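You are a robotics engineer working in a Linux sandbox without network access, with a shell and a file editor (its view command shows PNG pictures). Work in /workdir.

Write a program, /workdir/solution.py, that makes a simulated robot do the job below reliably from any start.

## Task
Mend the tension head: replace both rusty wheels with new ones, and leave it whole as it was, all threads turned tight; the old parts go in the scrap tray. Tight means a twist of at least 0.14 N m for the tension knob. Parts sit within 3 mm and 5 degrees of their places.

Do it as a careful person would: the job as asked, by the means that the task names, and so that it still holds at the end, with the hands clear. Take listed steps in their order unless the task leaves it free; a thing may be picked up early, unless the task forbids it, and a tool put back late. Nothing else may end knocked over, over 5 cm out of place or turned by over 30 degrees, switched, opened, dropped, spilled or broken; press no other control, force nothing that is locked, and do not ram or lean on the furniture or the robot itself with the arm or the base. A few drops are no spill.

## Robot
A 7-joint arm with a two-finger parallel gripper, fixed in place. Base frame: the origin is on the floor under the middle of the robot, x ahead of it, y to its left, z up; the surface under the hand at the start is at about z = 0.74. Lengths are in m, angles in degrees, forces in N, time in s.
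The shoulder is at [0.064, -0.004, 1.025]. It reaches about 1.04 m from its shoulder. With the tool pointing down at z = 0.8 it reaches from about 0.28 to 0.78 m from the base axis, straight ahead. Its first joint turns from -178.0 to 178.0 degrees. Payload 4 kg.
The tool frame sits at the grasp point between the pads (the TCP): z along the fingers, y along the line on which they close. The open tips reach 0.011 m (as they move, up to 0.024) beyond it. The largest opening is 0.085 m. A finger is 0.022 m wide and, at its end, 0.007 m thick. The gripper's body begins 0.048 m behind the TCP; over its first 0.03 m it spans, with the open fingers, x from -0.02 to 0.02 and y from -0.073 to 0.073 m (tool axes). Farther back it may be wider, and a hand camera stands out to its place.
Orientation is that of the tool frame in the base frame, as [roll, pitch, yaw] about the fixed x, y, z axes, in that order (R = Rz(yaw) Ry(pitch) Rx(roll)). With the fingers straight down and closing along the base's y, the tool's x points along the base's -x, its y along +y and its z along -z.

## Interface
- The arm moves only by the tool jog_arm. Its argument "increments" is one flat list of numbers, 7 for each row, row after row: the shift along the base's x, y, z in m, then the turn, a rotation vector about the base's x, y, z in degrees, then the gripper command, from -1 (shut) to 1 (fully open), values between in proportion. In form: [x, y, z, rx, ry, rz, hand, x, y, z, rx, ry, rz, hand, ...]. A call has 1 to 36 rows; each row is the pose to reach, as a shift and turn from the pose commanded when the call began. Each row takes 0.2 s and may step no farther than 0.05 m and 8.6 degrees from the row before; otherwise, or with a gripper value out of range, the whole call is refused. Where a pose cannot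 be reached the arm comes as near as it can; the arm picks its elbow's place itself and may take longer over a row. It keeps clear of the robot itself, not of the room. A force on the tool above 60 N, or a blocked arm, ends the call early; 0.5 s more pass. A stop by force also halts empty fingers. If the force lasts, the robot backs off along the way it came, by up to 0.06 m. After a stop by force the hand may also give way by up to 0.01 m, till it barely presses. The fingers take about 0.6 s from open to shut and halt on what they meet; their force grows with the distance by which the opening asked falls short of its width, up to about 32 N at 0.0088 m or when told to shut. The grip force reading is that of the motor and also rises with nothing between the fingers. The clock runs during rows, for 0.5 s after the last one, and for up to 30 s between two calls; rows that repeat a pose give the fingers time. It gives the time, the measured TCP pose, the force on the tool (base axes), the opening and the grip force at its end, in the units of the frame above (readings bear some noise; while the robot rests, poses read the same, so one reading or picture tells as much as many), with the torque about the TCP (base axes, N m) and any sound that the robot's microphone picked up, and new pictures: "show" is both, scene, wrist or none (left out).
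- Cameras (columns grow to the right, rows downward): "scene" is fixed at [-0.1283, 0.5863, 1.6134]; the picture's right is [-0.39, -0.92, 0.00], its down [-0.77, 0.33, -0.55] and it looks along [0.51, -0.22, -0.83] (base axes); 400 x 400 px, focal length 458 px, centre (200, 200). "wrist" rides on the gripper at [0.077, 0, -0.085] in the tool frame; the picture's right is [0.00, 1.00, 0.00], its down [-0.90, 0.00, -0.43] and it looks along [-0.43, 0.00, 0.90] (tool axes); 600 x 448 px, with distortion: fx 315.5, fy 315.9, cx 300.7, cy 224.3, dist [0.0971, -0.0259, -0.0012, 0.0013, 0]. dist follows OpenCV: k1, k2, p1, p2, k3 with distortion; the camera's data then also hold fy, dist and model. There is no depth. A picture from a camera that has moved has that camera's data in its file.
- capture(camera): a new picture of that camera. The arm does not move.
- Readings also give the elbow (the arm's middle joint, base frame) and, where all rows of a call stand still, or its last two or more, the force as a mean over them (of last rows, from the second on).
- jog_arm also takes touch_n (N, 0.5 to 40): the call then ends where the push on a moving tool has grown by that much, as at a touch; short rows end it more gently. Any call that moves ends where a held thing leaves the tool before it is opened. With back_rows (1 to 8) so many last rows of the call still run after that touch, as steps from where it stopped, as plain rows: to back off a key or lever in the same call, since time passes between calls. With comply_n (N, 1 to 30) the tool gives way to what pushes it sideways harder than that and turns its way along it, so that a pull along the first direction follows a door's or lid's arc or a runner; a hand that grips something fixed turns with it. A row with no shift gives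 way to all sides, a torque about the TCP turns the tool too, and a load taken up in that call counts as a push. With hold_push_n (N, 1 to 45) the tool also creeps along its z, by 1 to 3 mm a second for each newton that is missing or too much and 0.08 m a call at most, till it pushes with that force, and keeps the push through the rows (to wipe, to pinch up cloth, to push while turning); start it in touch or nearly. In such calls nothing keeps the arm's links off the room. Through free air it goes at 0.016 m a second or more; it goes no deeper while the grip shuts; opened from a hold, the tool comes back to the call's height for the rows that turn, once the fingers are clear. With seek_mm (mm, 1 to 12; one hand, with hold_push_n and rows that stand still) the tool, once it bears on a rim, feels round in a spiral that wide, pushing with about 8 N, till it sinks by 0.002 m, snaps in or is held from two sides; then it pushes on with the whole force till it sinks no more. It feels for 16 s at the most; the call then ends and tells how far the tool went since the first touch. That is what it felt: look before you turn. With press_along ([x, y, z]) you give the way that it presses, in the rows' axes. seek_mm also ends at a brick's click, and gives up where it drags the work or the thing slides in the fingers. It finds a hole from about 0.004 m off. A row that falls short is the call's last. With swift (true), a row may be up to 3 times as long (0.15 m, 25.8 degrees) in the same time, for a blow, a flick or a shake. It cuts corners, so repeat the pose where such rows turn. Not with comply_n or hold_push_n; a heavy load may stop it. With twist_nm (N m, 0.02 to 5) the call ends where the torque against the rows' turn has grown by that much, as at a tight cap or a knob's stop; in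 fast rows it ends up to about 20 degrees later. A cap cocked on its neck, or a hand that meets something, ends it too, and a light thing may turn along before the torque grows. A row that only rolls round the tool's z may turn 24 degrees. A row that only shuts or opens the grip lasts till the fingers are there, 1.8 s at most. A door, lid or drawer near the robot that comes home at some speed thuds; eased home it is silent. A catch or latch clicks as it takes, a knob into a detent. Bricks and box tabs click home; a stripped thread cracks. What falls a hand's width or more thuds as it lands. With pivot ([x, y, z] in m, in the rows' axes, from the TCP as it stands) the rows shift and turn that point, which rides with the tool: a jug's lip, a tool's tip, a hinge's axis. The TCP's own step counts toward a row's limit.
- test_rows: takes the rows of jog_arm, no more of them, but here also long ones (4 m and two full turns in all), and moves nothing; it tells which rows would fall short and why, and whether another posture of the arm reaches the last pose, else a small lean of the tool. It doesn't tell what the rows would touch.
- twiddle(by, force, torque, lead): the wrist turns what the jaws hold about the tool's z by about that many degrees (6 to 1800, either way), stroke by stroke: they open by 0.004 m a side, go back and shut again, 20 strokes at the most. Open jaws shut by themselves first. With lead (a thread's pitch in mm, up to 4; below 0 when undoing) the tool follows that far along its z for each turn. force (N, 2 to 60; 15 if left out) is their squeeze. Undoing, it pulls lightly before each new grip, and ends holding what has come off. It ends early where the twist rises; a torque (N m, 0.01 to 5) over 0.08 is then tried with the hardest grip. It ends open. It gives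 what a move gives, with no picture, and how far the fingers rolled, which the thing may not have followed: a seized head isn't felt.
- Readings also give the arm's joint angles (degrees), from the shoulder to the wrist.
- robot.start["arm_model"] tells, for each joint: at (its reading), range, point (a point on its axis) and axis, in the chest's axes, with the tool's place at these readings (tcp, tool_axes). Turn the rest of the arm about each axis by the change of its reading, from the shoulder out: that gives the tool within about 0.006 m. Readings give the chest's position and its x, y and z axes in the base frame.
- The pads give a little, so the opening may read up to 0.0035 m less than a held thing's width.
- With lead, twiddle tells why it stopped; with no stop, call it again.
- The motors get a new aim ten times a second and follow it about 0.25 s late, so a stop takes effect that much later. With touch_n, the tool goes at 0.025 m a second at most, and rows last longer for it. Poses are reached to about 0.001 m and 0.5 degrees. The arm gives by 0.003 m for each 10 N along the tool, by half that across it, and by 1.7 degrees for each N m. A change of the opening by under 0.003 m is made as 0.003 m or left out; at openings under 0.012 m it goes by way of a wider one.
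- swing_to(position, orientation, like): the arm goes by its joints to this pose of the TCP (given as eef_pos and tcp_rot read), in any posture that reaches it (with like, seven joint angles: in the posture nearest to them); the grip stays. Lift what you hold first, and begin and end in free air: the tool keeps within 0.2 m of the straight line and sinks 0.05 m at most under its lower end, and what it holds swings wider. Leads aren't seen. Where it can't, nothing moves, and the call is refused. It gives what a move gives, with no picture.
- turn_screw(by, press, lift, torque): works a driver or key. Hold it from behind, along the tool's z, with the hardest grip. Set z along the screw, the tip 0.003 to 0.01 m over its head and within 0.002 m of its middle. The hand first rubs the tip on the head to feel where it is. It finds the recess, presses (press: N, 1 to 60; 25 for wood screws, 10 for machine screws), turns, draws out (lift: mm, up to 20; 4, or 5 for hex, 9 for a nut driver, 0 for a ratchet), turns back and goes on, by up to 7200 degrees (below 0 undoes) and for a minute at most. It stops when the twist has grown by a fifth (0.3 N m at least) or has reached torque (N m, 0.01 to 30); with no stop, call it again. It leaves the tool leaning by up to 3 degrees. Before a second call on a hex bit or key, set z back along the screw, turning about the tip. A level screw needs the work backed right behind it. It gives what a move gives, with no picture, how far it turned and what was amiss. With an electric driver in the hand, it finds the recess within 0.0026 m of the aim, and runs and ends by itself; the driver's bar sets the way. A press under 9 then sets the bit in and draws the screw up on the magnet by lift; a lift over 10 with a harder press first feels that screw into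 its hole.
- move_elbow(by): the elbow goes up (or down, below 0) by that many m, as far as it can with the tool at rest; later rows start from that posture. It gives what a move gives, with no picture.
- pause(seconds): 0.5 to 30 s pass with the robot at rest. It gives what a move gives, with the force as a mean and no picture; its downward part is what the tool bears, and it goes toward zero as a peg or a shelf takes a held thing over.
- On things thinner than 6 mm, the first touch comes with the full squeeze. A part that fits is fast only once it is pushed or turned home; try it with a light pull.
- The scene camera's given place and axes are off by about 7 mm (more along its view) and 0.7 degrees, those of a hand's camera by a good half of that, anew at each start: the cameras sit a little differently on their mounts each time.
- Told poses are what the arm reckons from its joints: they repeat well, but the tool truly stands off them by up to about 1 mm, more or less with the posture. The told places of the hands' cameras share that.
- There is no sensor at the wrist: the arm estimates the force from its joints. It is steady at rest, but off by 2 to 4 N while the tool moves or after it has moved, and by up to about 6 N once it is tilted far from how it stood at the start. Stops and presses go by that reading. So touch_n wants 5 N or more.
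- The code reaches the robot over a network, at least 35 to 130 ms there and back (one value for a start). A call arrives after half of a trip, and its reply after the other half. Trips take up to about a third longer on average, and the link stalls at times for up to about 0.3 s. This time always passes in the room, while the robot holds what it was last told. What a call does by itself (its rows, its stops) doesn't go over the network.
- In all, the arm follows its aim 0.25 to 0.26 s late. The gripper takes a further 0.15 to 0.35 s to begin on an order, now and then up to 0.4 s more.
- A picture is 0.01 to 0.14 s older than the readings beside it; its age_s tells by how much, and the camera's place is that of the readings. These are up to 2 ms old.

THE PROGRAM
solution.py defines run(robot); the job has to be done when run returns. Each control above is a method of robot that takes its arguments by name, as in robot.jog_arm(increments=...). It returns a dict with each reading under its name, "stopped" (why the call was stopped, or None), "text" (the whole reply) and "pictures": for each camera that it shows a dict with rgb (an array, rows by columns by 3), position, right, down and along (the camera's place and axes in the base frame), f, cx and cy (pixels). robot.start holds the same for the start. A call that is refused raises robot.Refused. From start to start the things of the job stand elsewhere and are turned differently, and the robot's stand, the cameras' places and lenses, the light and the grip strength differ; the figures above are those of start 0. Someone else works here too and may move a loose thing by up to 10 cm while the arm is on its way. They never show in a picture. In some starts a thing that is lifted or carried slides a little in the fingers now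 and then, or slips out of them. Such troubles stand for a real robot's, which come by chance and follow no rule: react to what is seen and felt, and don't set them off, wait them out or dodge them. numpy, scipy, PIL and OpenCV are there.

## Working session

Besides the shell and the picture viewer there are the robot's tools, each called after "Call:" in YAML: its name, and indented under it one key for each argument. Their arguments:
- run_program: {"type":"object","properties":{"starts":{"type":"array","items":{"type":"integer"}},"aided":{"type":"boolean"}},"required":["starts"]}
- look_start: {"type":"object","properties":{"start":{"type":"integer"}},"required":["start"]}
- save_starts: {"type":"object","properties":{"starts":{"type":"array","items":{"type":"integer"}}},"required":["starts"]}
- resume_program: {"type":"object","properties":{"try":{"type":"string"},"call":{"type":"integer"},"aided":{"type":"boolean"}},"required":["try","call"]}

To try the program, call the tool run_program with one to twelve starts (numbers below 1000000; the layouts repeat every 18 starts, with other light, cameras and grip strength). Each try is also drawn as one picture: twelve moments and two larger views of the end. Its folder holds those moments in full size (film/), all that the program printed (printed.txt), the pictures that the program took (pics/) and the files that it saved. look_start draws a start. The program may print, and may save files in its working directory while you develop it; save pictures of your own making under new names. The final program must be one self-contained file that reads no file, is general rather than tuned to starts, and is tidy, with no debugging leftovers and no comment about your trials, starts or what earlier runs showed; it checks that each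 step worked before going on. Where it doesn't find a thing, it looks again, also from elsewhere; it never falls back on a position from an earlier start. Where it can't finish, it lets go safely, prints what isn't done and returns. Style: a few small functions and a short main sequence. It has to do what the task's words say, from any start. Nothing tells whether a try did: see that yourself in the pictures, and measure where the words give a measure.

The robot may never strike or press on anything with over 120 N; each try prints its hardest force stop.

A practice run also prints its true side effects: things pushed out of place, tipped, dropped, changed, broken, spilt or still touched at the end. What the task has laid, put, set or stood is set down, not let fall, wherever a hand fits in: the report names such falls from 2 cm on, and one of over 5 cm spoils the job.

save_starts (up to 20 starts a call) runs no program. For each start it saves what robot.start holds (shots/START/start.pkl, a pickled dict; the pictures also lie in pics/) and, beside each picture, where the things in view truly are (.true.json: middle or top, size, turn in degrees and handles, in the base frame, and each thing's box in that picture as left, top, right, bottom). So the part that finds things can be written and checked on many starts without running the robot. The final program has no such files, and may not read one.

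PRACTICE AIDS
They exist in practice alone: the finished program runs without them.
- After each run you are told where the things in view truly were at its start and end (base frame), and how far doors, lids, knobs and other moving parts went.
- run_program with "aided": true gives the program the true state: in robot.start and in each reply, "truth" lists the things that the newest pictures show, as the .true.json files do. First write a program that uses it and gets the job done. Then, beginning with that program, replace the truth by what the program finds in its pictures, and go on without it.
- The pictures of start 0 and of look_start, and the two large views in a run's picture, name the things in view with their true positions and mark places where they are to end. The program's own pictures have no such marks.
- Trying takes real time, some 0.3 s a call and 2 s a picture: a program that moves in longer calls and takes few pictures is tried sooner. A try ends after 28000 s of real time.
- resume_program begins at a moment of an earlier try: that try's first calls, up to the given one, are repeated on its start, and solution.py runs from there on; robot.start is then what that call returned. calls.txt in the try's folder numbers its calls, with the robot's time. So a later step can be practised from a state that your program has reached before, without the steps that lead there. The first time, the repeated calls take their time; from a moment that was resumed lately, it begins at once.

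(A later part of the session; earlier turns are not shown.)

```bash
cd /workdir && sed -n 1,520p solution.py
```

```text
"""Mend the tension head: swap its two rusty wheels for new ones."""
from collections import namedtuple
from contextlib import suppress

import cv2
import numpy as np
from scipy import ndimage
from scipy.linalg import null_space
from scipy.optimize import least_squares
from scipy.spatial.transform import Rotation

# Heights in the base frame and sizes of the tension head (m).
TABLE = 0.74
TRAY_FLOOR = TABLE + 0.004
TRAY_RIM = TABLE + 0.027
PLATE = TABLE + 0.034
POST_TIP = TABLE + 0.1015
THREAD_START = TABLE + 0.094
KNOB_TOP = TABLE + 0.108
PLATE_HALF = np.array([0.14, 0.044])
POSTS = (np.arange(4) - 1.5) * 0.068
LUG = 0.153
BORE = 0.0032
LEAD_MM = 1.0
TWIST = 0.3

# Fingertip heights for travelling; the lane and the parking row in front of the head.
LOW = TABLE + 0.04
CLEAR = KNOB_TOP + 0.012
SURVEY = TABLE + 0.32
LANE = -0.11
PARKING = -0.15

# The arm and its hand.
UP = np.array([0.0, 0.0, 1.0])
SHOULDER = np.array([0.06, 0.0, 1.025])
REACH = 0.73
TIP = 0.024
WRIST_TO_TIP = 0.334
FULL_OPEN = 0.085
BITE = 0.002

# Pictures are balanced so that the table has this colour.
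WOOD = np.array([163.0, 145.0, 117.0])


# ---------------------------------------------------------------- colours and parts

def channels(img):
    return np.moveaxis(img + 4.0, -1, 0)


def is_blue(img):
    r, g, b = channels(img)
    return (b > 1.35 * g) & (b > 1.7 * r)


def is_bluish(img):
    r, g, b = channels(img)
    return b > 1.35 * r


def is_red(img):
    r, g, b = channels(img)
    return (r > 1.7 * g) & (g - b < 0.18 * (r - b)) & (r > 60)


def is_rusty(img):
    r, g, b = channels(img)
    return (r > 1.4 * g) & (g - b > 0.19 * (r - b)) & (g - b < 0.45 * (r - b))


def is_pale(img):
    r, g, b = channels(img)
    return (r < 1.25 * b) & (b < 1.3 * r) & (g > 55)


def is_black(img):
    r, g, b = channels(img)
    return (r < 1.25 * b + 12) & (b < 1.4 * r) & (g < 95)


def is_wood(img):
    light = img.sum(-1, keepdims=True) + 1
    return (np.linalg.norm(img / light - WOOD / WOOD.sum(), axis=-1) < 0.035) & (light[..., 0] > 0.45 * WOOD.sum())


Part = namedtuple("Part", "name radius height seat colour")
KNOB = Part("tension knob", 0.013, 0.02, THREAD_START, is_blue)
BARREL = Part("spring barrel", 0.0095, 0.02, TABLE + 0.068, is_black)
DISC = Part("pressure disc", 0.0135, 0.01, TABLE + 0.058, is_pale)
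OLD_WHEEL = Part("rusty wheel", 0.018, 0.01, TABLE + 0.048, is_rusty)
NEW_WHEEL = Part("new wheel", 0.018, 0.01, TABLE + 0.048, is_pale)

# A loose part: place is (x, y, the level it rests on); its axis is tilted toward the heading turn.
Pose = namedtuple("Pose", "fit place tilt turn")
# A way to take it: the hand's heading, and how far the fingers stand off its middle along that heading.
Grasp = namedtuple("Grasp", "yaw shift")
Lens = namedtuple("Lens", "mount gains")


class Trouble(Exception):
    """A step has not worked."""


class Missed(Trouble):
    """The hand did not get hold of the part."""


class Slipped(Trouble):
    """The part has left the fingers."""


def at(xy, z):
    return np.array([xy[0], xy[1], z])


def apart(a, b):
    return np.linalg.norm(a[..., :2] - b[..., :2], axis=-1)


def heading(v):
    return np.degrees(np.arctan2(v[1], v[0]))


def wrap(angle):
    return (angle + 180) % 360 - 180


def turned(axis, degrees):
    return Rotation.from_euler(axis, degrees, degrees=True)


def circle(count):
    angle = np.linspace(0, 2 * np.pi, count, endpoint=False)
    return np.column_stack([np.cos(angle), np.sin(angle)])


def middle_height(part, tilt):
    tilt = np.radians(tilt)
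    return part.radius * abs(np.sin(tilt)) + part.height / 2 * abs(np.cos(tilt))


# ---------------------------------------------------------------- pictures

def project(pic, mount, points):
    """Pixel columns and rows of points; mount corrects the camera's place and axes."""
    axes = np.column_stack([pic["right"], pic["down"], pic["along"]])
    eye = pic["position"] + axes @ mount[:3]
    local = (points - eye) @ axes @ Rotation.from_rotvec(mount[3:]).as_matrix()
    x, y = np.moveaxis(local[..., :2] / np.maximum(local[..., 2:], 1e-3), -1, 0)
    k1, k2, p1, p2, k3 = pic.get("dist", np.zeros(5))
    r2 = np.minimum(x * x + y * y, 2.0)
    k = 1 + r2 * (k1 + r2 * (k2 + r2 * k3))
    col = pic["cx"] + pic["f"] * (x * k + 2 * p1 * x * y + p2 * (r2 + 2 * x * x))
    row = pic["cy"] + pic.get("fy", pic["f"]) * (y * k + p1 * (r2 + 2 * y * y) + 2 * p2 * x * y)
    return col, row


class View:
    """A picture; gap is the free width between the fingers, None if nothing is hidden."""

    def __init__(self, pic, lens=Lens(np.zeros(6), np.ones(3)), gap=None):
        self.pic, self.mount, self.gap, self.eye = pic, lens.mount, gap, np.array(pic["position"])
        glare = pic["rgb"].min(2, keepdims=True) > 230
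        self.rgb = np.float32(np.where(glare, 245 * lens.gains[1], pic["rgb"] * lens.gains))
        self.step = 0.0005 if self.eye[2] < TABLE + 0.35 else 0.001

    def sample(self, xy, z):
        """The colours at a grid of points of the level z, and which of them are in sight."""
        col, row = project(self.pic, self.mount, np.dstack([xy, np.full(xy.shape[:2], z)]))
        height, width = self.rgb.shape[:2]
        seen = (col > 2) & (col < width - 3) & (row > 2) & (row < height - 3)
        if self.gap is not None:
            between = (row < 380) & (abs(col - self.pic["cx"]) < self.gap * 1100 - 8)
            seen &= between | (row < (250 if self.gap else 225))
        img = cv2.remap(self.rgb, np.float32(col), np.float32(row), cv2.INTER_LINEAR, None, cv2.BORDER_REPLICATE)
        return img, seen

    def ring(self, centre, z, inner, outer):
        return self.sample(centre[:2] + np.linspace(inner, outer, 4)[:, None, None] * circle(48), z)

    def share(self, colour, *ring):
        """The share of a ring (centre, level, inner and outer radius) that has the colour."""
        img, seen = self.ring(*ring)
        return (colour(img) & seen).sum() / max(seen.sum(), 24)


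def grid(centre, half, step):
    ticks = np.arange(-round(half / step), round(half / step) + 1) * step
    return np.dstack(np.meshgrid(centre[0] + ticks, centre[1] + ticks))


def kernel_polar(radius):
    x, y = np.moveaxis(grid([0, 0], int(radius) + 4, 1), -1, 0)
    return np.hypot(x, y), np.arctan2(y, x)


def weighted(field, kernel):
    return cv2.filter2D(np.float32(field), -1, np.float32(kernel))


def disc_mean(field, radius):
    inside = kernel_polar(radius)[0] <= radius
    return weighted(field, inside / inside.sum())


def edges(img):
    """Edges as complex numbers: twice their direction, and their strength up to 1."""
    light = cv2.GaussianBlur(np.log(img + 20), (0, 0), 0.8)
    slope = cv2.Sobel(light, -1, 1, 0, scale=1 / 8) + 1j * cv2.Sobel(light, -1, 0, 1, scale=1 / 8)
    return (slope ** 2).sum(2) / ((abs(slope) ** 2).sum(2) + 0.05 ** 2)


def agreement(field, pattern):
    """How well the edges round each pixel follow those of a pattern, up to 1."""
    return (weighted(field.real, pattern.real) + weighted(field.imag, pattern.imag)) / abs(pattern).sum()


def roundness(field, radius):
    r, angle = kernel_polar(radius)
    return agreement(field, np.exp(2j * angle - 0.5 * (r - radius) ** 2))


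def peaks(score, xy, least):
    """The places of the local maxima over least, the best first."""
    tops = (score == ndimage.maximum_filter(score, 9)) & (score > least)
    step, found = xy[0, 1, 0] - xy[0, 0, 0], []
    for i, j in sorted(np.argwhere(tops[1:-1, 1:-1]) + 1, key=lambda top: -score[tuple(top)]):
        shift = [(a - c) / min(2 * (a - 2 * b + c), -1e-9)
                 for a, b, c in (score[i, j - 1:j + 2], score[i - 1:i + 2, j])]
        found.append(xy[i, j] + step * np.array(shift))
    return found


def find_faces(view, part, centre, top, within, least=0.45):
    """Places near centre where the round top face of the part shows at the level top."""
    xy = grid(centre, within + part.radius + 6 * view.step, view.step)
    img, seen = view.sample(xy, top)
    field = edges(img) * seen
    score = roundness(field, part.radius / view.step)
    if part not in (KNOB, BARREL):
        score = (2 * score + roundness(field, BORE / view.step)) / 3
    return [place for place in peaks(score, xy, least) if apart(place, centre) <= within
            and view.share(part.colour, place, top, 0.005, part.radius - 0.002) > 0.6]


def find_blobs(view, part, centre, z, within):
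    """Places near centre where the colour of the part forms a small patch."""
    step = 0.002
    xy = grid(centre, within + 0.03, step)
    img, seen = view.sample(xy, z)
    colour = part.colour(img) & seen
    score = ndimage.gaussian_filter(disc_mean(colour, 0.01 / step) - disc_mean(colour, 0.03 / step), 2)
    return [place for place in peaks(score, xy, 0.08) if apart(place, centre) <= within]


def sketch(part, axis, sight, step):
    """The part as it shows from sight, on the level of its middle; red marks where its colour shows."""
    half = round(1.4 * np.hypot(part.radius, part.height / 2) / step) + 4
    canvas = np.zeros((2 * half + 1, 2 * half + 1, 3), np.uint8)
    ring = circle(32) @ null_space([axis]).T
    end = np.copysign(part.height / 2, axis @ sight) * axis
    dark, light, other, r = (255, 0, 0), (255, 255, 0), (0, 0, 255), part.radius
    solids = [(r, -1, 1, dark), (r, 1, 1, light), (BORE, 1, 1, light if part is KNOB else other)]
    if part is BARREL:
        solids = [(r, -1, -0.7, dark), (0.9 * r, -0.7, 0.7, (0, 0, 0)), (r, 0.7, 1, dark)]
    for radius, a, b, shade in solids:
        points = np.vstack([radius * ring + a * end, radius * ring + b * end])
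        flat = sight[:2] + (points[:, :2] - sight[:2]) * sight[2] / (sight[2] - points[:, 2:])
        cv2.fillConvexPoly(canvas, cv2.convexHull(np.int32((flat / step + half) * 16)), shade, cv2.LINE_8, 4)
    return np.float32(canvas)


def fit_pose(view, part, near):
    """The pose near a place that suits the picture best: standing, leaning or lying."""
    poses = []
    for tilt, turns, doubt in ((0, [0], 0), (50, range(0, 360, 20), 0.1), (90, range(0, 180, 6), 0.02)):
        z = near[2] + middle_height(part, tilt)
        xy = grid(near, 1.4 * np.hypot(part.radius, part.height / 2) + 0.02, view.step)
        img, seen = view.sample(xy, z)
        field, colour, close = edges(img) * seen, part.colour(img) & seen, apart(xy, near) < 0.018
        for turn in turns:
            drawing = sketch(part, turned("yz", [tilt, turn]).apply(UP), view.eye - at(near, z), view.step)
            cover = weighted(colour, drawing[..., 0] / drawing[..., 0].sum())
            score = agreement(field, edges(drawing)) * np.minimum(cover / 0.8, 1) * close
            best = np.unravel_index(score.argmax(), score.shape)
            poses.append(Pose(score[best] - doubt, at(xy[best], near[2]), tilt, turn))
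    return max(poses, key=lambda pose: pose.fit)


def refine(view, part, pose):
    """Centre a standing part on its top face, and tell by its dark bore a knob on its head."""
    if pose.tilt:
        return pose
    top = pose.place[2] + part.height
    xy = (find_faces(view, part, pose.place, top, 0.004, least=0.3) + [pose.place])[0]
    middle, face = (view.ring(xy, top, *radii)[0].mean() for radii in ((0, 0.002), (0.006, 0.009)))
    return Pose(pose.fit, at(xy, pose.place[2]), 180 if part is KNOB and middle < 0.7 * face else 0, 0)


def find_row(view, least):
    """Rough places of four blue knobs in a row, or None."""
    step, pitch = 0.002, POSTS[1] - POSTS[0]
    xy = grid(SHOULDER, 0.9, step)
    img, seen = view.sample(xy, KNOB_TOP - 0.006)
    r, g, b = channels(img)
    blue = np.clip(((b - np.maximum(g, r)) / (b + g + 22) - 0.12) / 0.07, 0, 1) * seen
    score = disc_mean(blue, 0.012 / step) - disc_mean(blue, 0.034 / step)
    spots = peaks(score, xy, 0.35)[:30]
    best, best_row = least, None
    for i, a in enumerate(spots):
        for c in spots[:i]:
            span = apart(c, a)
            gaps = round(span / pitch)
            if not 1 <= gaps <= 3 or abs(span - gaps * pitch) > 0.008:
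                continue
            for first in range(4 - gaps):
                row = (a + c) / 2 + np.outer(np.arange(4) - first - gaps / 2, (c - a) / span * pitch)
                fit = ndimage.map_coordinates(score, ((row - xy[0, 0]) / step).T[::-1], order=1).mean()
                if fit > best:
                    best, best_row = fit, row
    return best_row


def free_place(view, floor, levels, room, wanted, allowed=lambda xy: True):
    """The point nearest to wanted with nothing but floor within room of it, or None."""
    step = 0.002
    xy = grid(wanted, 0.25, step)
    free = np.ones(xy.shape[:2], bool)
    for level in levels:
        img, seen = view.sample(xy, level)
        free &= seen & ~ndimage.binary_opening(~floor(cv2.blur(img, (2, 2))))
    good = ndimage.distance_transform_edt(np.pad(free, 1))[1:-1, 1:-1] * step >= room
    return min(xy[good & allowed(xy)], key=lambda place: apart(place, wanted), default=None)


def is_scrap_floor(img):
    """The scrap tray with its lettering, but without what lies in it."""
    red = ndimage.binary_opening(is_red(img), iterations=2)
    return ndimage.binary_closing(red, iterations=6) & ~(is_rusty(img) & ~red)


def is_scrap_tray(img):
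    """The scrap tray with all that lies in it."""
    return ndimage.binary_fill_holes(is_scrap_floor(img))


def room_in_tray(view, wanted):
    """A free place in the scrap tray, else one on what lies there; None if the tray is not in view."""
    for floor, room in ((is_scrap_floor, 0.036), (is_scrap_floor, 0.033), (is_scrap_tray, 0.036)):
        spot = free_place(view, floor, [TRAY_FLOOR, TRAY_RIM], room, wanted)
        if spot is not None:
            return at(spot, TRAY_FLOOR)
    return None


# ---------------------------------------------------------------- the hand

def upright(yaw):
    """The tool pointing down, with its camera side toward the heading yaw."""
    return turned("xz", [180, yaw])


def lean_to_reach(tip):
    """The outward lean, as a rotation, without which the fingertips would not get there."""
    out = at(tip - SHOULDER, 0)
    far = np.linalg.norm(out)
    for lean in np.radians(np.arange(0, 35, 0.5)):
        rise = tip[2] + WRIST_TO_TIP * np.cos(lean) - SHOULDER[2]
        if np.hypot(far - WRIST_TO_TIP * np.sin(lean), rise) <= REACH:
            return Rotation.from_rotvec(np.cross(out / far, UP) * lean)
    raise Missed("a place is out of reach")


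class Hand:
    """Moves the point between the shut fingertips and keeps track of what is held."""

    def __init__(self, robot):
        self.robot, self.lens = robot, Lens(np.zeros(6), np.ones(3))
        self.jaw, self.load, self.width = FULL_OPEN, None, 0.0
        self.aim, self.aim_rot = np.zeros(3), Rotation.identity()
        self.read(robot.start)

    def read(self, reply, trust=1.0):
        """Take in a reply; trust is how far the commanded pose is now the measured one."""
        self.reply, self.opening = reply, reply["opening"]
        self.rot = turned("xyz", reply["tcp_rot"])
        self.tip = reply["eef_pos"] + self.rot.apply(TIP * UP)
        self.yaw = heading(self.rot.apply([1, 0, 0]))
        self.aim = self.aim + trust * (self.tip - self.aim)
        self.aim_rot = (self.rot * self.aim_rot.inv()) ** trust * self.aim_rot
        if self.load and self.opening < self.width - 0.004:
            part, self.load = self.load, None
            raise Slipped(f"the {part.name} slipped out")

    def jog(self, poses, **options):
        """Run through poses (tip, rotation); True if the arm was stopped on the way."""
        start, back = self.aim - self.aim_rot.apply(TIP * UP), self.aim_rot.inv()
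        rows = [[*(tip - rot.apply(TIP * UP) - start), *(rot * back).as_rotvec(degrees=True),
                 2 * self.jaw / FULL_OPEN - 1] for tip, rot in poses]
        reply = self.robot.jog_arm(increments=np.ravel(rows).tolist(), show="none", **options)
        self.aim, self.aim_rot = poses[-1]
        short = np.linalg.norm(reply["eef_pos"] - start - rows[-1][:3]) > 0.003
        self.read(reply, 1.0 if reply["stopped"] or short else 0.3)
        return bool(reply["stopped"])

    def turn_to(self, yaw, tip):
        """The turn to that heading that keeps the last joint within its range."""
        turn = wrap(yaw - heading(self.aim_rot.apply([1, 0, 0])))
        swing = wrap(heading(tip - SHOULDER) - heading(self.tip - SHOULDER))
        joint = self.reply["joint angles"][6] - swing + turn
        return turn - 360 * np.sign(joint) if abs(joint) > 180 else turn

    def go(self, tip, yaw=None, rot=None, step=0.04, touch=None):
        """Move in a straight line; True if a touch ended the move."""
        if rot is None:
            rot = lean_to_reach(tip) * upright(self.yaw if yaw is None else yaw)
        turn = self.turn_to(heading(rot.apply([1, 0, 0])), tip)
        start, start_rot = self.aim, self.aim_rot
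        tilt = rot * (turned("z", turn) * start_rot).inv()
        angle = abs(turn) + np.degrees(tilt.magnitude())
        step = min(step, 0.02) if self.load else step
        count = max(1, int(np.ceil(max(np.linalg.norm(tip - start) / step, angle / 8))))
        poses = [(start + t * (tip - start), tilt ** t * turned("z", t * turn) * start_rot)
                 for t in np.arange(1, count + 1) / count]
        per_call = 36 if angle < 170 else 20
        for first in range(0, count, per_call):
            batch = poses[first:first + per_call]
            if self.jog(batch, **({"touch_n": touch} if touch else {})):
                if touch:
                    return True
                raise Trouble(f"the arm was stopped: {self.reply['stopped']}")
            if apart(self.tip, batch[-1][0]) > 0.02:
                raise (Trouble if self.load else Missed)("the arm does not get there")
        return False

    def untwist(self):
        """Swing an arm with a twisted shoulder into its plain posture, high over the bench."""
        for height in (0.08, 0.16, 0.0):
            _, lean, twist, *_ = self.reply["joint angles"]
            if lean > -10 and abs(twist) < 45:
                return
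            self.go(at(self.aim, SURVEY + height), rot=self.aim_rot)
            azimuth = float(heading(self.tip - SHOULDER))
            place = at(SHOULDER, self.tip[2] + TIP) + turned("z", azimuth).apply([0.4, 0, 0])
            try:
                self.read(self.robot.swing_to(position=place.tolist(), orientation=[180, 0, azimuth],
                                              like=[azimuth, 15, 0, 80, 0, 85, 0]))
            except self.robot.Refused as why:
                print(why)

    def creep(self, tip, yaw=None):
        """Move where something may be in the way, and go back if it is."""
        start, start_rot = self.aim, self.aim_rot
        if self.go(tip, yaw, step=0.01, touch=12):
            self.go(start, rot=start_rot, step=0.01)
            raise Missed("something is in the hand's way")

    def rise(self, z):
        if self.aim[2] < z - 0.002:
            self.go(at(self.aim, z), step=0.02)

    def lift(self, z):
        """Raise what was just gripped, unless it holds fast."""
        if self.go(at(self.aim, z), rot=self.aim_rot, step=0.005, touch=25):
            self.let_go()
            raise Missed("what was gripped holds fast")

    def lower(self, target, rot):
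        """Feel the way down to target; the height by which it stays short."""
        for _ in range(3):
            before = self.tip[2]
            if not self.go(target, rot=rot, step=0.0025, touch=6):
                break
            if self.tip[2] - target[2] < 0.006 or before - self.tip[2] < 0.001:
                break
        return self.tip[2] - target[2]

    def seek(self):
        """Feel round for the post with the bore of the held part, and push it down."""
        self.jog([(self.aim, self.aim_rot)] * 3, hold_push_n=8, seek_mm=5)
        self.read(self.reply)

    def set_jaw(self, width):
        self.jaw, self.load = width, None
        self.jog([(self.aim, self.aim_rot)])

    def open_for(self, width):
        self.width = width
        self.set_jaw(width + 0.014)

    def let_go(self):
        self.set_jaw(self.width + 0.012)

    def grip(self, part):
        """Shut the fingers on something of the width that they were opened for."""
        self.set_jaw(0.0)
        if not -0.002 < self.opening - self.width < 0.0035:
            self.let_go()
            raise Missed(f"the fingers did not close on the {part.name}")
        self.load = part

    def twiddle(self, by, **options):
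        """Turn the gripped knob; why it stopped, or None. A knob that has come off stays held."""
        self.load = None
        self.read(self.robot.twiddle(by=by, lead=LEAD_MM * np.sign(by), **options))
        stopped = self.reply["stopped"]
        if abs(self.opening - self.width) < 0.003:
            self.load = KNOB
        else:
            self.let_go()
        return stopped

    def look(self):
        pic = self.robot.capture(camera="wrist")["pictures"]["wrist"]
        return View(pic, self.lens, 0.0 if self.load else self.opening)

    def look_from(self, xy, yaw):
        """A wide view from high over xy, or from as near to it as the arm gets."""
```

```bash
cd /workdir && sed -n 520,1040p solution.py
```

```text
        """A wide view from high over xy, or from as near to it as the arm gets."""
        if self.jaw < FULL_OPEN:
            self.set_jaw(FULL_OPEN)
        with suppress(Missed):
            self.go(at(SHOULDER[:2] + (xy - SHOULDER[:2]) * min(1, 0.66 / apart(xy, SHOULDER)), SURVEY), yaw)
        return self.look()

    def holds_true(self):
        """Whether the held part shows upright and in the middle of the fingers."""
        face = self.tip - self.rot.apply(UP) * (self.load.height - BITE)
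        return bool(find_faces(View(self.look().pic, self.lens), self.load, face, face[2], 0.005, least=0.3))


# ---------------------------------------------------------------- the head

class Head:
    """The tension head's frame: u along the posts, n away from the robot."""

    def __init__(self, row):
        self.centre = row.mean(0)
        u = (row[-1] - row[0]) / apart(row[-1], row[0])
        self.axes = np.array([u, [-u[1], u[0]]])
        self.axes *= np.sign(self.axes[1] @ self.centre)
        self.facing = heading(self.axes[1])
        self.yaw = self.facing + 90
        self.posts = np.array([self.world(u, 0) for u in POSTS])

    def world(self, u, n):
        return self.centre + np.array([u, n]) @ self.axes

    def local(self, xy):
        return np.moveaxis((xy[..., :2] - self.centre) @ self.axes.T, -1, 0)

    def gap(self, xy):
        """The distance from the line of posts."""
        u, n = self.local(xy)
        return np.hypot(np.maximum(abs(u) - POSTS[-1], 0), n)

    def covers(self, xy):
        return np.all(abs(self.local(xy)) < PLATE_HALF)

    def clearance(self, points):
        """The distance of each point from the stacks on the posts and from the plate."""
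        (u, n), z = self.local(points), points[:, 2]
        stacks = np.maximum(apart(points[:, None], self.posts).min(1) - OLD_WHEEL.radius, z - KNOB_TOP)
        plate = np.max([abs(u) - PLATE_HALF[0], abs(n) - PLATE_HALF[1], z - PLATE + 0.005], 0)
        return np.minimum(stacks, plate)


def guess_heads(hand):
    """Rough sightings of the head: from the start, then with the hand swung round the base."""
    pictures, home = hand.robot.start["pictures"], hand.tip - SHOULDER
    views = [View(pictures["scene"]), View(pictures["wrist"], gap=hand.opening)]
    for swing in (0, 30, -30, 60, -60, 90, -90, 120):
        yield from (Head(row) for row in (find_row(view, 0.55) for view in views) if row is not None)
        out = turned("z", swing).apply(home)[:2] / np.linalg.norm(home[:2])
        views = [hand.look_from(SHOULDER[:2] + 0.55 * out, heading(out)),
                 View(hand.robot.capture(camera="scene")["pictures"]["scene"])]


def sight_head(hand):
    """The head as it shows from above, and that view."""
    for guess in guess_heads(hand):
        view = hand.look_from(guess.world(0, -0.05), guess.facing)
        row = find_row(view, 0.6)
        if row is not None:
            return Head(row), view
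    raise Trouble("the tension head was not found")


def white_balance(view, head):
    """The gains that give the table in front of the head its usual colour."""
    xy = grid(head.centre, 0.25, 0.004)
    (u, n), (img, seen) = head.local(xy), view.sample(xy, TABLE)
    return WOOD / np.median(img[seen & (abs(u) < 0.14) & (abs(n + 0.125) < 0.04)], 0)


def fit_head(views, head):
    """Fit the row of knobs and the camera's seat on the hand to several views together."""
    sightings = [(view.pic, u, np.array(project(view.pic, view.mount, at(place, KNOB_TOP))))
                 for view in views for u, post in zip(POSTS, head.posts)
                 for place in find_faces(view, KNOB, post, KNOB_TOP, 0.02, least=0.5)[:1]]
    if len(sightings) < 8:
        raise Trouble("the knobs were not made out")

    def knob(x, u):
        return x[6:8] + u * np.array([np.cos(x[8]), np.sin(x[8])])

    def misfit(x):
        errors = [project(pic, x[:6], at(knob(x, u), KNOB_TOP)) - px for pic, u, px in sightings]
        return np.concatenate([*errors, x[:3] / 0.008, x[3:6] / 0.016])

    guess = [0] * 6 + [*head.centre, np.radians(heading(head.axes[0]))]
    x = least_squares(misfit, guess, loss="soft_l1", x_scale=0.001).x
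    return Head(np.array([knob(x, u) for u in POSTS])), x[:6]


def measure_head(hand):
    """The head, and those of its posts that bear a rusty wheel."""
    head, above = sight_head(hand)
    hand.lens = hand.lens._replace(gains=white_balance(above, head))
    views = [View(above.pic, hand.lens, above.gap)]
    for turn, height in ((0, 0.08), (-90, 0.08), (90, 0.08), (90, 0.03)):
        hand.go(at(head.centre, KNOB_TOP + height), head.facing + turn)
        views.append(hand.look())
    head, mount = fit_head(views, head)
    hand.lens = hand.lens._replace(mount=mount)
    views = [View(view.pic, hand.lens, view.gap) for view in views]
    top = OLD_WHEEL.seat + OLD_WHEEL.height
    rust = [max(view.share(is_rusty, post, top, 0.015, 0.017) for view in views) for post in head.posts]
    return head, [head.posts[i] for i in sorted(np.argsort(rust)[-2:]) if rust[i] > 0.2]


def travel(hand, head, xy, yaw, z=LOW):
    """Bring the fingertips over xy: by the lane, high near the head, and gently behind it."""
    (u0, n0), (u1, n1) = head.local(hand.aim), head.local(xy)
    if hand.load and n0 < LANE - 0.01:
        hand.go(at(head.world(u0, LANE), hand.aim[2]))
        n0 = LANE
    route = [hand.aim[:2], xy[:2]]
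    if abs(u1 - u0) > 0.1 or abs(wrap(yaw - hand.yaw)) > 20 and n0 > LANE and hand.aim[2] < CLEAR - 0.005:
        route[1:1] = [head.world(u0, min(n0, LANE)), head.world(u1, min(n1, LANE))]
    for leg, (a, b) in enumerate(zip(route, route[1:])):
        level = max(z, CLEAR if head.gap(np.linspace(a, b, 20)).min() < 0.085 else LOW)
        if abs(hand.aim[2] - level) > 0.003:
            (hand.creep if head.local(a)[1] > 0.03 else hand.go)(at(a, level))
        turning = leg == 1 or len(route) == 2
        if turning or apart(a, b) > 0.001:
            (hand.creep if head.local(b)[1] > 0.03 else hand.go)(at(b, level), yaw if turning else None)


def survey(hand, head, near):
    """Views of the bench from high up, those nearest to a place first."""
    lookouts = [head.world(u, n) for u in (-0.3, 0.0, 0.3) for n in (-0.03, -0.13, 0.08)]
    first = head.world(head.local(near)[0], -0.03)
    for xy in [first] + sorted(lookouts, key=lambda xy: apart(xy, near)):
        if hand.aim[2] < SURVEY - 0.02:
            hand.rise(CLEAR)
            u, n = head.local(hand.aim)
            hand.go(at(head.world(u, min(n, 0)), CLEAR + 0.05))
        yield hand.look_from(xy, head.facing)


# ---------------------------------------------------------------- loose parts

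def support(view, head, part, xy):
    """The level on which a loose part at xy would rest, or None if there is no such place."""
    (u, n), ring = head.local(xy), (xy, TRAY_FLOOR, part.radius + 0.008, part.radius + 0.014)
    if head.covers(xy):
        level = PLATE
    elif view.share(is_bluish, *ring) + view.share(is_red, *ring) > 0.45:
        level = TRAY_FLOOR
    elif view.share(is_wood, *ring) > 0.3 and n < 0.16 and np.hypot(abs(u) - LUG, n) > 0.012:
        level = TABLE
    else:
        return None
    sight = np.linspace(at(xy, level + part.height), view.eye, 60)
    return level if head.clearance(sight).min() > -0.003 else None


def spot_parts(view, head, part, near, within, least):
    """The poses of loose parts of that kind round a place, the nearest first."""
    poses = []
    for level in (TABLE + 0.002, PLATE):
        top = level + part.height
        for xy in find_faces(view, part, near, top, within) + find_blobs(view, part, near, top - 0.004, within):
            foot = support(view, head, part, xy)
            if foot and abs(foot - level) < 0.01 and all(apart(xy, pose.place) > 0.018 for pose in poses):
                pose = fit_pose(view, part, at(xy, foot))
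                if pose.fit > least and support(view, head, part, pose.place[:2]):
                    poses.append(refine(view, part, pose))
    return sorted(poses, key=lambda pose: apart(pose.place, near))


def by_ends(pose, grasp):
    """Whether the fingers close along the axis of a lying part."""
    return pose.tilt == 90 and abs(wrap(2 * (grasp.yaw - pose.turn))) > 90


def grip_width(part, pose, grasp):
    return part.height if by_ends(pose, grasp) else 2 * part.radius


def offset(grasp):
    return turned("z", grasp.yaw).apply([grasp.shift, 0, 0])


def room_for_hand(head, part, pose, grasp):
    """How far the opened hand keeps off the head and the board behind it."""
    finger = grip_width(part, pose, grasp) / 2 + 0.014
    outline = [[x, side * y, h] for side in (-1, 1) for x, y, h in (
        (0.011, finger, 0), (-0.011, finger, 0), (0, finger + 0.028, 0.045), (0, 0.07, 0.07),
        (0.06, 0.045, 0.09), (0.1, 0.045, 0.09), (0.08, 0, 0.09))]
    points = pose.place + turned("z", grasp.yaw).apply(outline)
    u, n = head.local(points)
    board = np.maximum(abs(u) - 0.314, 0.036 + (points[:, 2] - TABLE) / 2 - n)
    return min(board.min(), head.clearance(points + offset(grasp)).min())


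def best_grasp(head, part, pose, tried):
    """The grasp that suits the pose and the place, and is unlike those tried."""
    azimuth, lean = heading(pose.place - SHOULDER), lean_to_reach(pose.place).magnitude()

    def merit(grasp):
        slant = lean * abs(np.sin(np.radians(grasp.yaw - azimuth)))
        failed = sum(1 + (grasp.shift == other.shift) for other in tried
                     if abs(wrap(2 * (grasp.yaw - other.yaw))) < 89)
        return (min(room_for_hand(head, part, pose, grasp), 0.006) - 0.1 * slant - 0.005 * failed
                - 0.003 * by_ends(pose, grasp) - 0.25 * abs(grasp.shift) - 5e-6 * abs(wrap(grasp.yaw - head.yaw)))

    every = {0: 15, 180: 15, 90: 90}.get(pose.tilt, 180)
    yaws = (head.yaw if every == 15 else pose.turn) + np.arange(0, 360, every)
    return max((Grasp(yaw, shift) for yaw in yaws if abs(wrap(yaw - azimuth)) < 165
                for shift in (0, -0.008, 0.008)), key=merit)


def hover_over(hand, head, part, near, ignored):
    """The pose of the part as it shows from just above near, or None after looks from two sides."""
    found, tried = None, []
    hand.open_for(2 * part.radius)
    for _ in range(3):
        grasp = best_grasp(head, part, Pose(0, near, 0, 0), tried)
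        travel(hand, head, near, grasp.yaw, near[2] + 0.06)
        poses = [pose for pose in spot_parts(hand.look(), head, part, near, 0.1, 0.42) if not ignored(pose)]
        if poses and apart(poses[0].place, near) < 0.015:
            return poses[0]
        if poses:
            found, near = poses[0], poses[0].place
        elif found or tried:
            break
        else:
            tried.append(grasp)
    return found


def close_on(hand, part, pose, grasp):
    """Go down round a part and grip it."""
    hand.open_for(grip_width(part, pose, grasp))
    place = pose.place + offset(grasp)
    rot = lean_to_reach(place) * upright(grasp.yaw)
    slant = 0.025 * abs(rot.apply([0, 1, 0])[2]) + 0.011 * abs(rot.apply([1, 0, 0])[2])
    middle = middle_height(part, pose.tilt)
    target = place + UP * (slant + (middle - 0.006 if pose.tilt % 180 else BITE))
    touched = hand.go(place + UP * (2 * middle + slant + 0.008), rot=rot, step=0.005, touch=8)
    if touched or hand.lower(target, rot) > 0.003:
        raise Missed(f"the fingers did not get down round the {part.name}")
    hand.grip(part)


def leads(hand, head, part, near, ignored):
    """Places to look for a part: where it is expected, then wherever it seems to be from high up."""
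    if near is not None:
        yield near
    near = head.world(0.28, 0) if near is None else near
    for view in survey(hand, head, near):
        poses = [pose for pose in spot_parts(view, head, part, hand.tip, 0.35, 0.38) if not ignored(pose)]
        yield from [pose.place for pose in sorted(poses, key=lambda pose: -pose.fit)[:3]]


def grasp_loose(hand, head, part, near, ignored):
    """Find a loose part and lift it as it lies; its pose and the grasp."""
    for lead in leads(hand, head, part, near, ignored):
        tried = []
        for _ in range(4):
            try:
                pose = hover_over(hand, head, part, lead, ignored)
                if pose is None:
                    break
                lead, grasp = pose.place, best_grasp(head, part, pose, tried)
                tried.append(grasp)
                travel(hand, head, lead + offset(grasp), grasp.yaw, lead[2] + 0.06)
                close_on(hand, part, pose, grasp)
                hand.lift(lead[2] + 0.04)
                return pose, grasp
            except Missed as why:
                print(f"{why}; looking again")
                hand.rise(lead[2] + 0.06)
    raise Trouble(f"the {part.name} was not found, or could not be picked up")


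def set_down(hand, place, rot, slack=np.inf):
    """Lower the held part till it rests and leave it; its place, or None if it came to rest too high."""
    hand.go(place + UP * 0.032, rot=rot)
    hand.lower(place - UP * 0.004, rot)
    if hand.tip[2] - BITE - place[2] > slack:
        hand.go(place + UP * 0.04, rot=rot, step=0.01)
        return None
    place = at(hand.tip, place[2])
    hand.let_go()
    hand.go(place + UP * 0.055, rot=rot, step=0.015)
    hand.go(hand.aim)
    return place


def park(hand, head, tip_over=False):
    """Put the held part on a bare spot in front of the head, if asked tipped by a quarter turn."""
    here = np.clip(head.local(hand.aim)[0], -0.15, 0.15)
    room, row = (0.06, PARKING + 0.005) if tip_over else (0.038, PARKING)
    for shift in (0, 0.06, -0.06, 0.12, -0.12, 0.18, -0.18, 0.24, -0.24):
        travel(hand, head, head.world(here + shift, LANE), head.yaw, CLEAR)
        spot = free_place(hand.look(), is_wood, [TABLE], room, head.world(here + shift, PARKING - 0.01),
                          lambda xy: abs(head.local(xy)[1] - row) < 0.02)
        if spot is not None:
            spot = spot - 0.025 * tip_over * head.axes[0]
            hand.go(at(hand.aim, LOW + 0.01))
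            hand.go(at(spot, LOW + 0.01))
            return set_down(hand, at(spot, TABLE), upright(head.yaw) * turned("y", 62 * tip_over))
    raise Trouble("there is no bare spot on the table")


def pick_up(hand, head, part, near, ignored=lambda pose: False):
    """Take a loose part upright; one that has fallen over, or is hard to get at, is moved first."""
    for _ in range(8):
        pose, grasp = grasp_loose(hand, head, part, near, ignored)
        if not pose.tilt and not grasp.shift and lean_to_reach(pose.place).magnitude() < np.radians(4):
            return
        print(f"setting the {part.name} right")
        near = park(hand, head, tip_over=bool(pose.tilt) and not grasp.shift and not by_ends(pose, grasp))
    raise Trouble(f"the {part.name} could not be stood up")


# ---------------------------------------------------------------- the posts

def grip_on_post(hand, head, part, post):
    """Close the fingers on the uppermost part of the post; False if it is not there."""
    foot = KNOB_TOP - KNOB.height if part is KNOB else part.seat
    for _ in range(2):
        hand.open_for(2 * part.radius)
        travel(hand, head, post, head.yaw)
        try:
            close_on(hand, part, Pose(1, at(post, foot), 0, 0), Grasp(head.yaw, 0))
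            return True
        except Missed:
            hand.rise(CLEAR)
    return False


def unscrew(hand, post):
    """Turn the gripped knob off its thread; it ends in the fingers."""
    for _ in range(8):
        hand.twiddle(-720, force=60)
        if hand.load:
            return
        hand.go(at(post, min(hand.tip[2], THREAD_START + BITE)), step=0.005)
        hand.grip(KNOB)
    hand.let_go()
    raise Trouble("the knob does not come off")


def take_off(hand, head, part, post, put_away, near=None, ignored=lambda pose: False):
    """Take a part from its post, or from where it has fallen, to put_away; its place there."""
    for _ in range(6):
        try:
            if (near is None or apart(near, post) < 0.03) and grip_on_post(hand, head, part, post):
                if part is KNOB:
                    unscrew(hand, post)
                hand.lift(CLEAR)
            else:
                pick_up(hand, head, part, at(post, PLATE) if near is None else near, ignored)
            return put_away()
        except (Slipped, Missed) as why:
            print(f"{why}; trying again")
            near = at(hand.tip, TABLE)
            hand.let_go()
    raise Trouble(f"the {part.name} could not be taken off")


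def slide_on(hand, head, post):
    """Lower the held part over the post to its seat; True if it got there."""
    part, rot = hand.load, upright(head.yaw)
    slack = 0.0035 if part is KNOB else 0.007
    hand.go(at(post, POST_TIP + 0.01), rot=rot, step=0.005)
    for _ in range(3):
        hand.lower(at(hand.aim if hand.tip[2] < POST_TIP - 0.003 else post, part.seat - 0.003), rot)
        if hand.tip[2] - BITE - part.seat < slack:
            return True
        hand.seek()
    return False


def put_on(hand, head, part, post, near):
    """Fetch a loose part and seat it on the post; it stays in the fingers."""
    for attempt in range(8):
        try:
            pick_up(hand, head, part, near)
            travel(hand, head, post, head.yaw)
            if (attempt > 1 or hand.holds_true()) and slide_on(hand, head, post):
                return
            print(f"taking a new hold of the {part.name}")
            hand.lift(CLEAR)
            near = park(hand, head)
        except (Slipped, Missed) as why:
            print(f"{why}; trying again")
            near = at(hand.tip, TABLE)
            hand.let_go()
            if apart(near, post) < 0.03 and grip_on_post(hand, head, part, post):
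                return
    raise Trouble(f"the {part.name} could not be put on")


def screw_down(hand, post):
    """Turn the gripped knob till it has twice in a row borne the twist; False if it never does."""
    stops = 0
    for _ in range(8):
        stopped = hand.twiddle(90 if stops else 720, force=20, torque=TWIST)
        stops = stops + 1 if stopped else 0
        if stops == 2:
            return True
        hand.go(at(post, max(hand.tip[2], KNOB_TOP - KNOB.height + BITE)), step=0.005)
        hand.grip(KNOB)
    hand.let_go()
    return False


def knob_is_down(hand, head, post):
    """Feel the height of the knob's top with shut fingers."""
    travel(hand, head, post, head.yaw)
    hand.set_jaw(0.0)
    hand.lower(at(post, KNOB_TOP - 0.004), upright(head.yaw))
    height = hand.tip[2]
    hand.rise(CLEAR)
    return abs(height - KNOB_TOP) < 0.0025


def fasten(hand, head, post, near):
    """Put the knob on and turn it tight; a knob that does not go home is taken off and set anew."""
    for _ in range(3):
        put_on(hand, head, KNOB, post, near)
        try:
            if screw_down(hand, post) and knob_is_down(hand, head, post):
                return
        except (Slipped, Missed) as why:
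            print(why)
        print("the knob is not down and tight; setting it anew")
        near = take_off(hand, head, KNOB, post, lambda: park(hand, head))
    raise Trouble("the knob could not be turned tight")


def scrap_place(hand, head):
    """A place in the scrap tray, and the places of the wheels that lie there already."""
    for view in survey(hand, head, head.world(-0.28, 0)):
        spot = room_in_tray(view, hand.tip[:2] - 0.07 * head.axes[1])
        if spot is not None:
            wheels = spot_parts(view, head, OLD_WHEEL, spot, 0.12, 0.35)
            return spot, [pose.place for pose in wheels if pose.place[2] == TRAY_FLOOR]
    raise Trouble("the scrap tray was not found")


def lay_in_tray(hand, head, spot):
    """Lay the held wheel in the scrap tray; if the spot turns out to be taken, look for another."""
    for slack in (0.006, 0.006, np.inf):
        travel(hand, head, spot, head.yaw)
        place = set_down(hand, spot, lean_to_reach(spot) * upright(head.yaw), slack)
        if place is not None:
            return place
        print("the place in the scrap tray is taken; looking for another")
        travel(hand, head, spot[:2] + 0.043 * head.axes[0], head.yaw, CLEAR + 0.02)
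        other = room_in_tray(hand.look(), spot)
        spot = spot if other is None else other


def scrap_wheel(hand, head, post):
    """Take the rusty wheel off the post and see that it ends in the scrap tray."""
    near = None
    for _ in range(3):
        spot, scrapped = scrap_place(hand, head)
        near = take_off(hand, head, OLD_WHEEL, post, lambda: lay_in_tray(hand, head, spot), near,
                        lambda pose: any(apart(pose.place, place) < 0.012 for place in scrapped))
        if hand.look().share(lambda img: is_red(img) | is_rusty(img), near, TRAY_FLOOR, 0.024, 0.032) > 0.55:
            return
    raise Trouble("the rusty wheel is not in the scrap tray")


# ---------------------------------------------------------------- the job

def centre_of_post(hand, head, post):
    """The post's place as its knob shows from right above."""
    hand.open_for(2 * KNOB.radius)
    travel(hand, head, post, head.yaw, CLEAR + 0.01)
    return (find_faces(hand.look(), KNOB, post, KNOB_TOP, 0.004, least=0.3) + [post])[0]


def mend(hand, head, post):
    """Strip one post, swap its wheel and build it up again."""
    post = centre_of_post(hand, head, post)
    parked = {part: take_off(hand, head, part, post, lambda: park(hand, head)) for part in (KNOB, BARREL, DISC)}
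    scrap_wheel(hand, head, post)
    for part in (NEW_WHEEL, DISC, BARREL):
        put_on(hand, head, part, post, parked.get(part))
        hand.let_go()
    fasten(hand, head, post, parked[KNOB])


def withdraw(hand, head):
    """Put down what is still held, and take the hand clear."""
    try:
        if hand.load:
            hand.lift(CLEAR)
            park(hand, head)
    except Trouble as why:
        print(why)
    hand.let_go()
    hand.go(at(hand.aim, max(hand.aim[2], CLEAR + 0.05)), rot=hand.aim_rot, step=0.01, touch=25)


def run(robot):
    hand, head, mended = Hand(robot), None, 0
    try:
        hand.untwist()
        head, rusty = measure_head(hand)
        for post in rusty:
            mend(hand, head, post)
            mended += 1
    except (Trouble, robot.Refused) as why:
        print(f"stopped: {why}")
    withdraw(hand, head)
    print("both wheels are replaced" if mended == 2 else f"not done: {2 - mended} of the 2 wheels not replaced")
```

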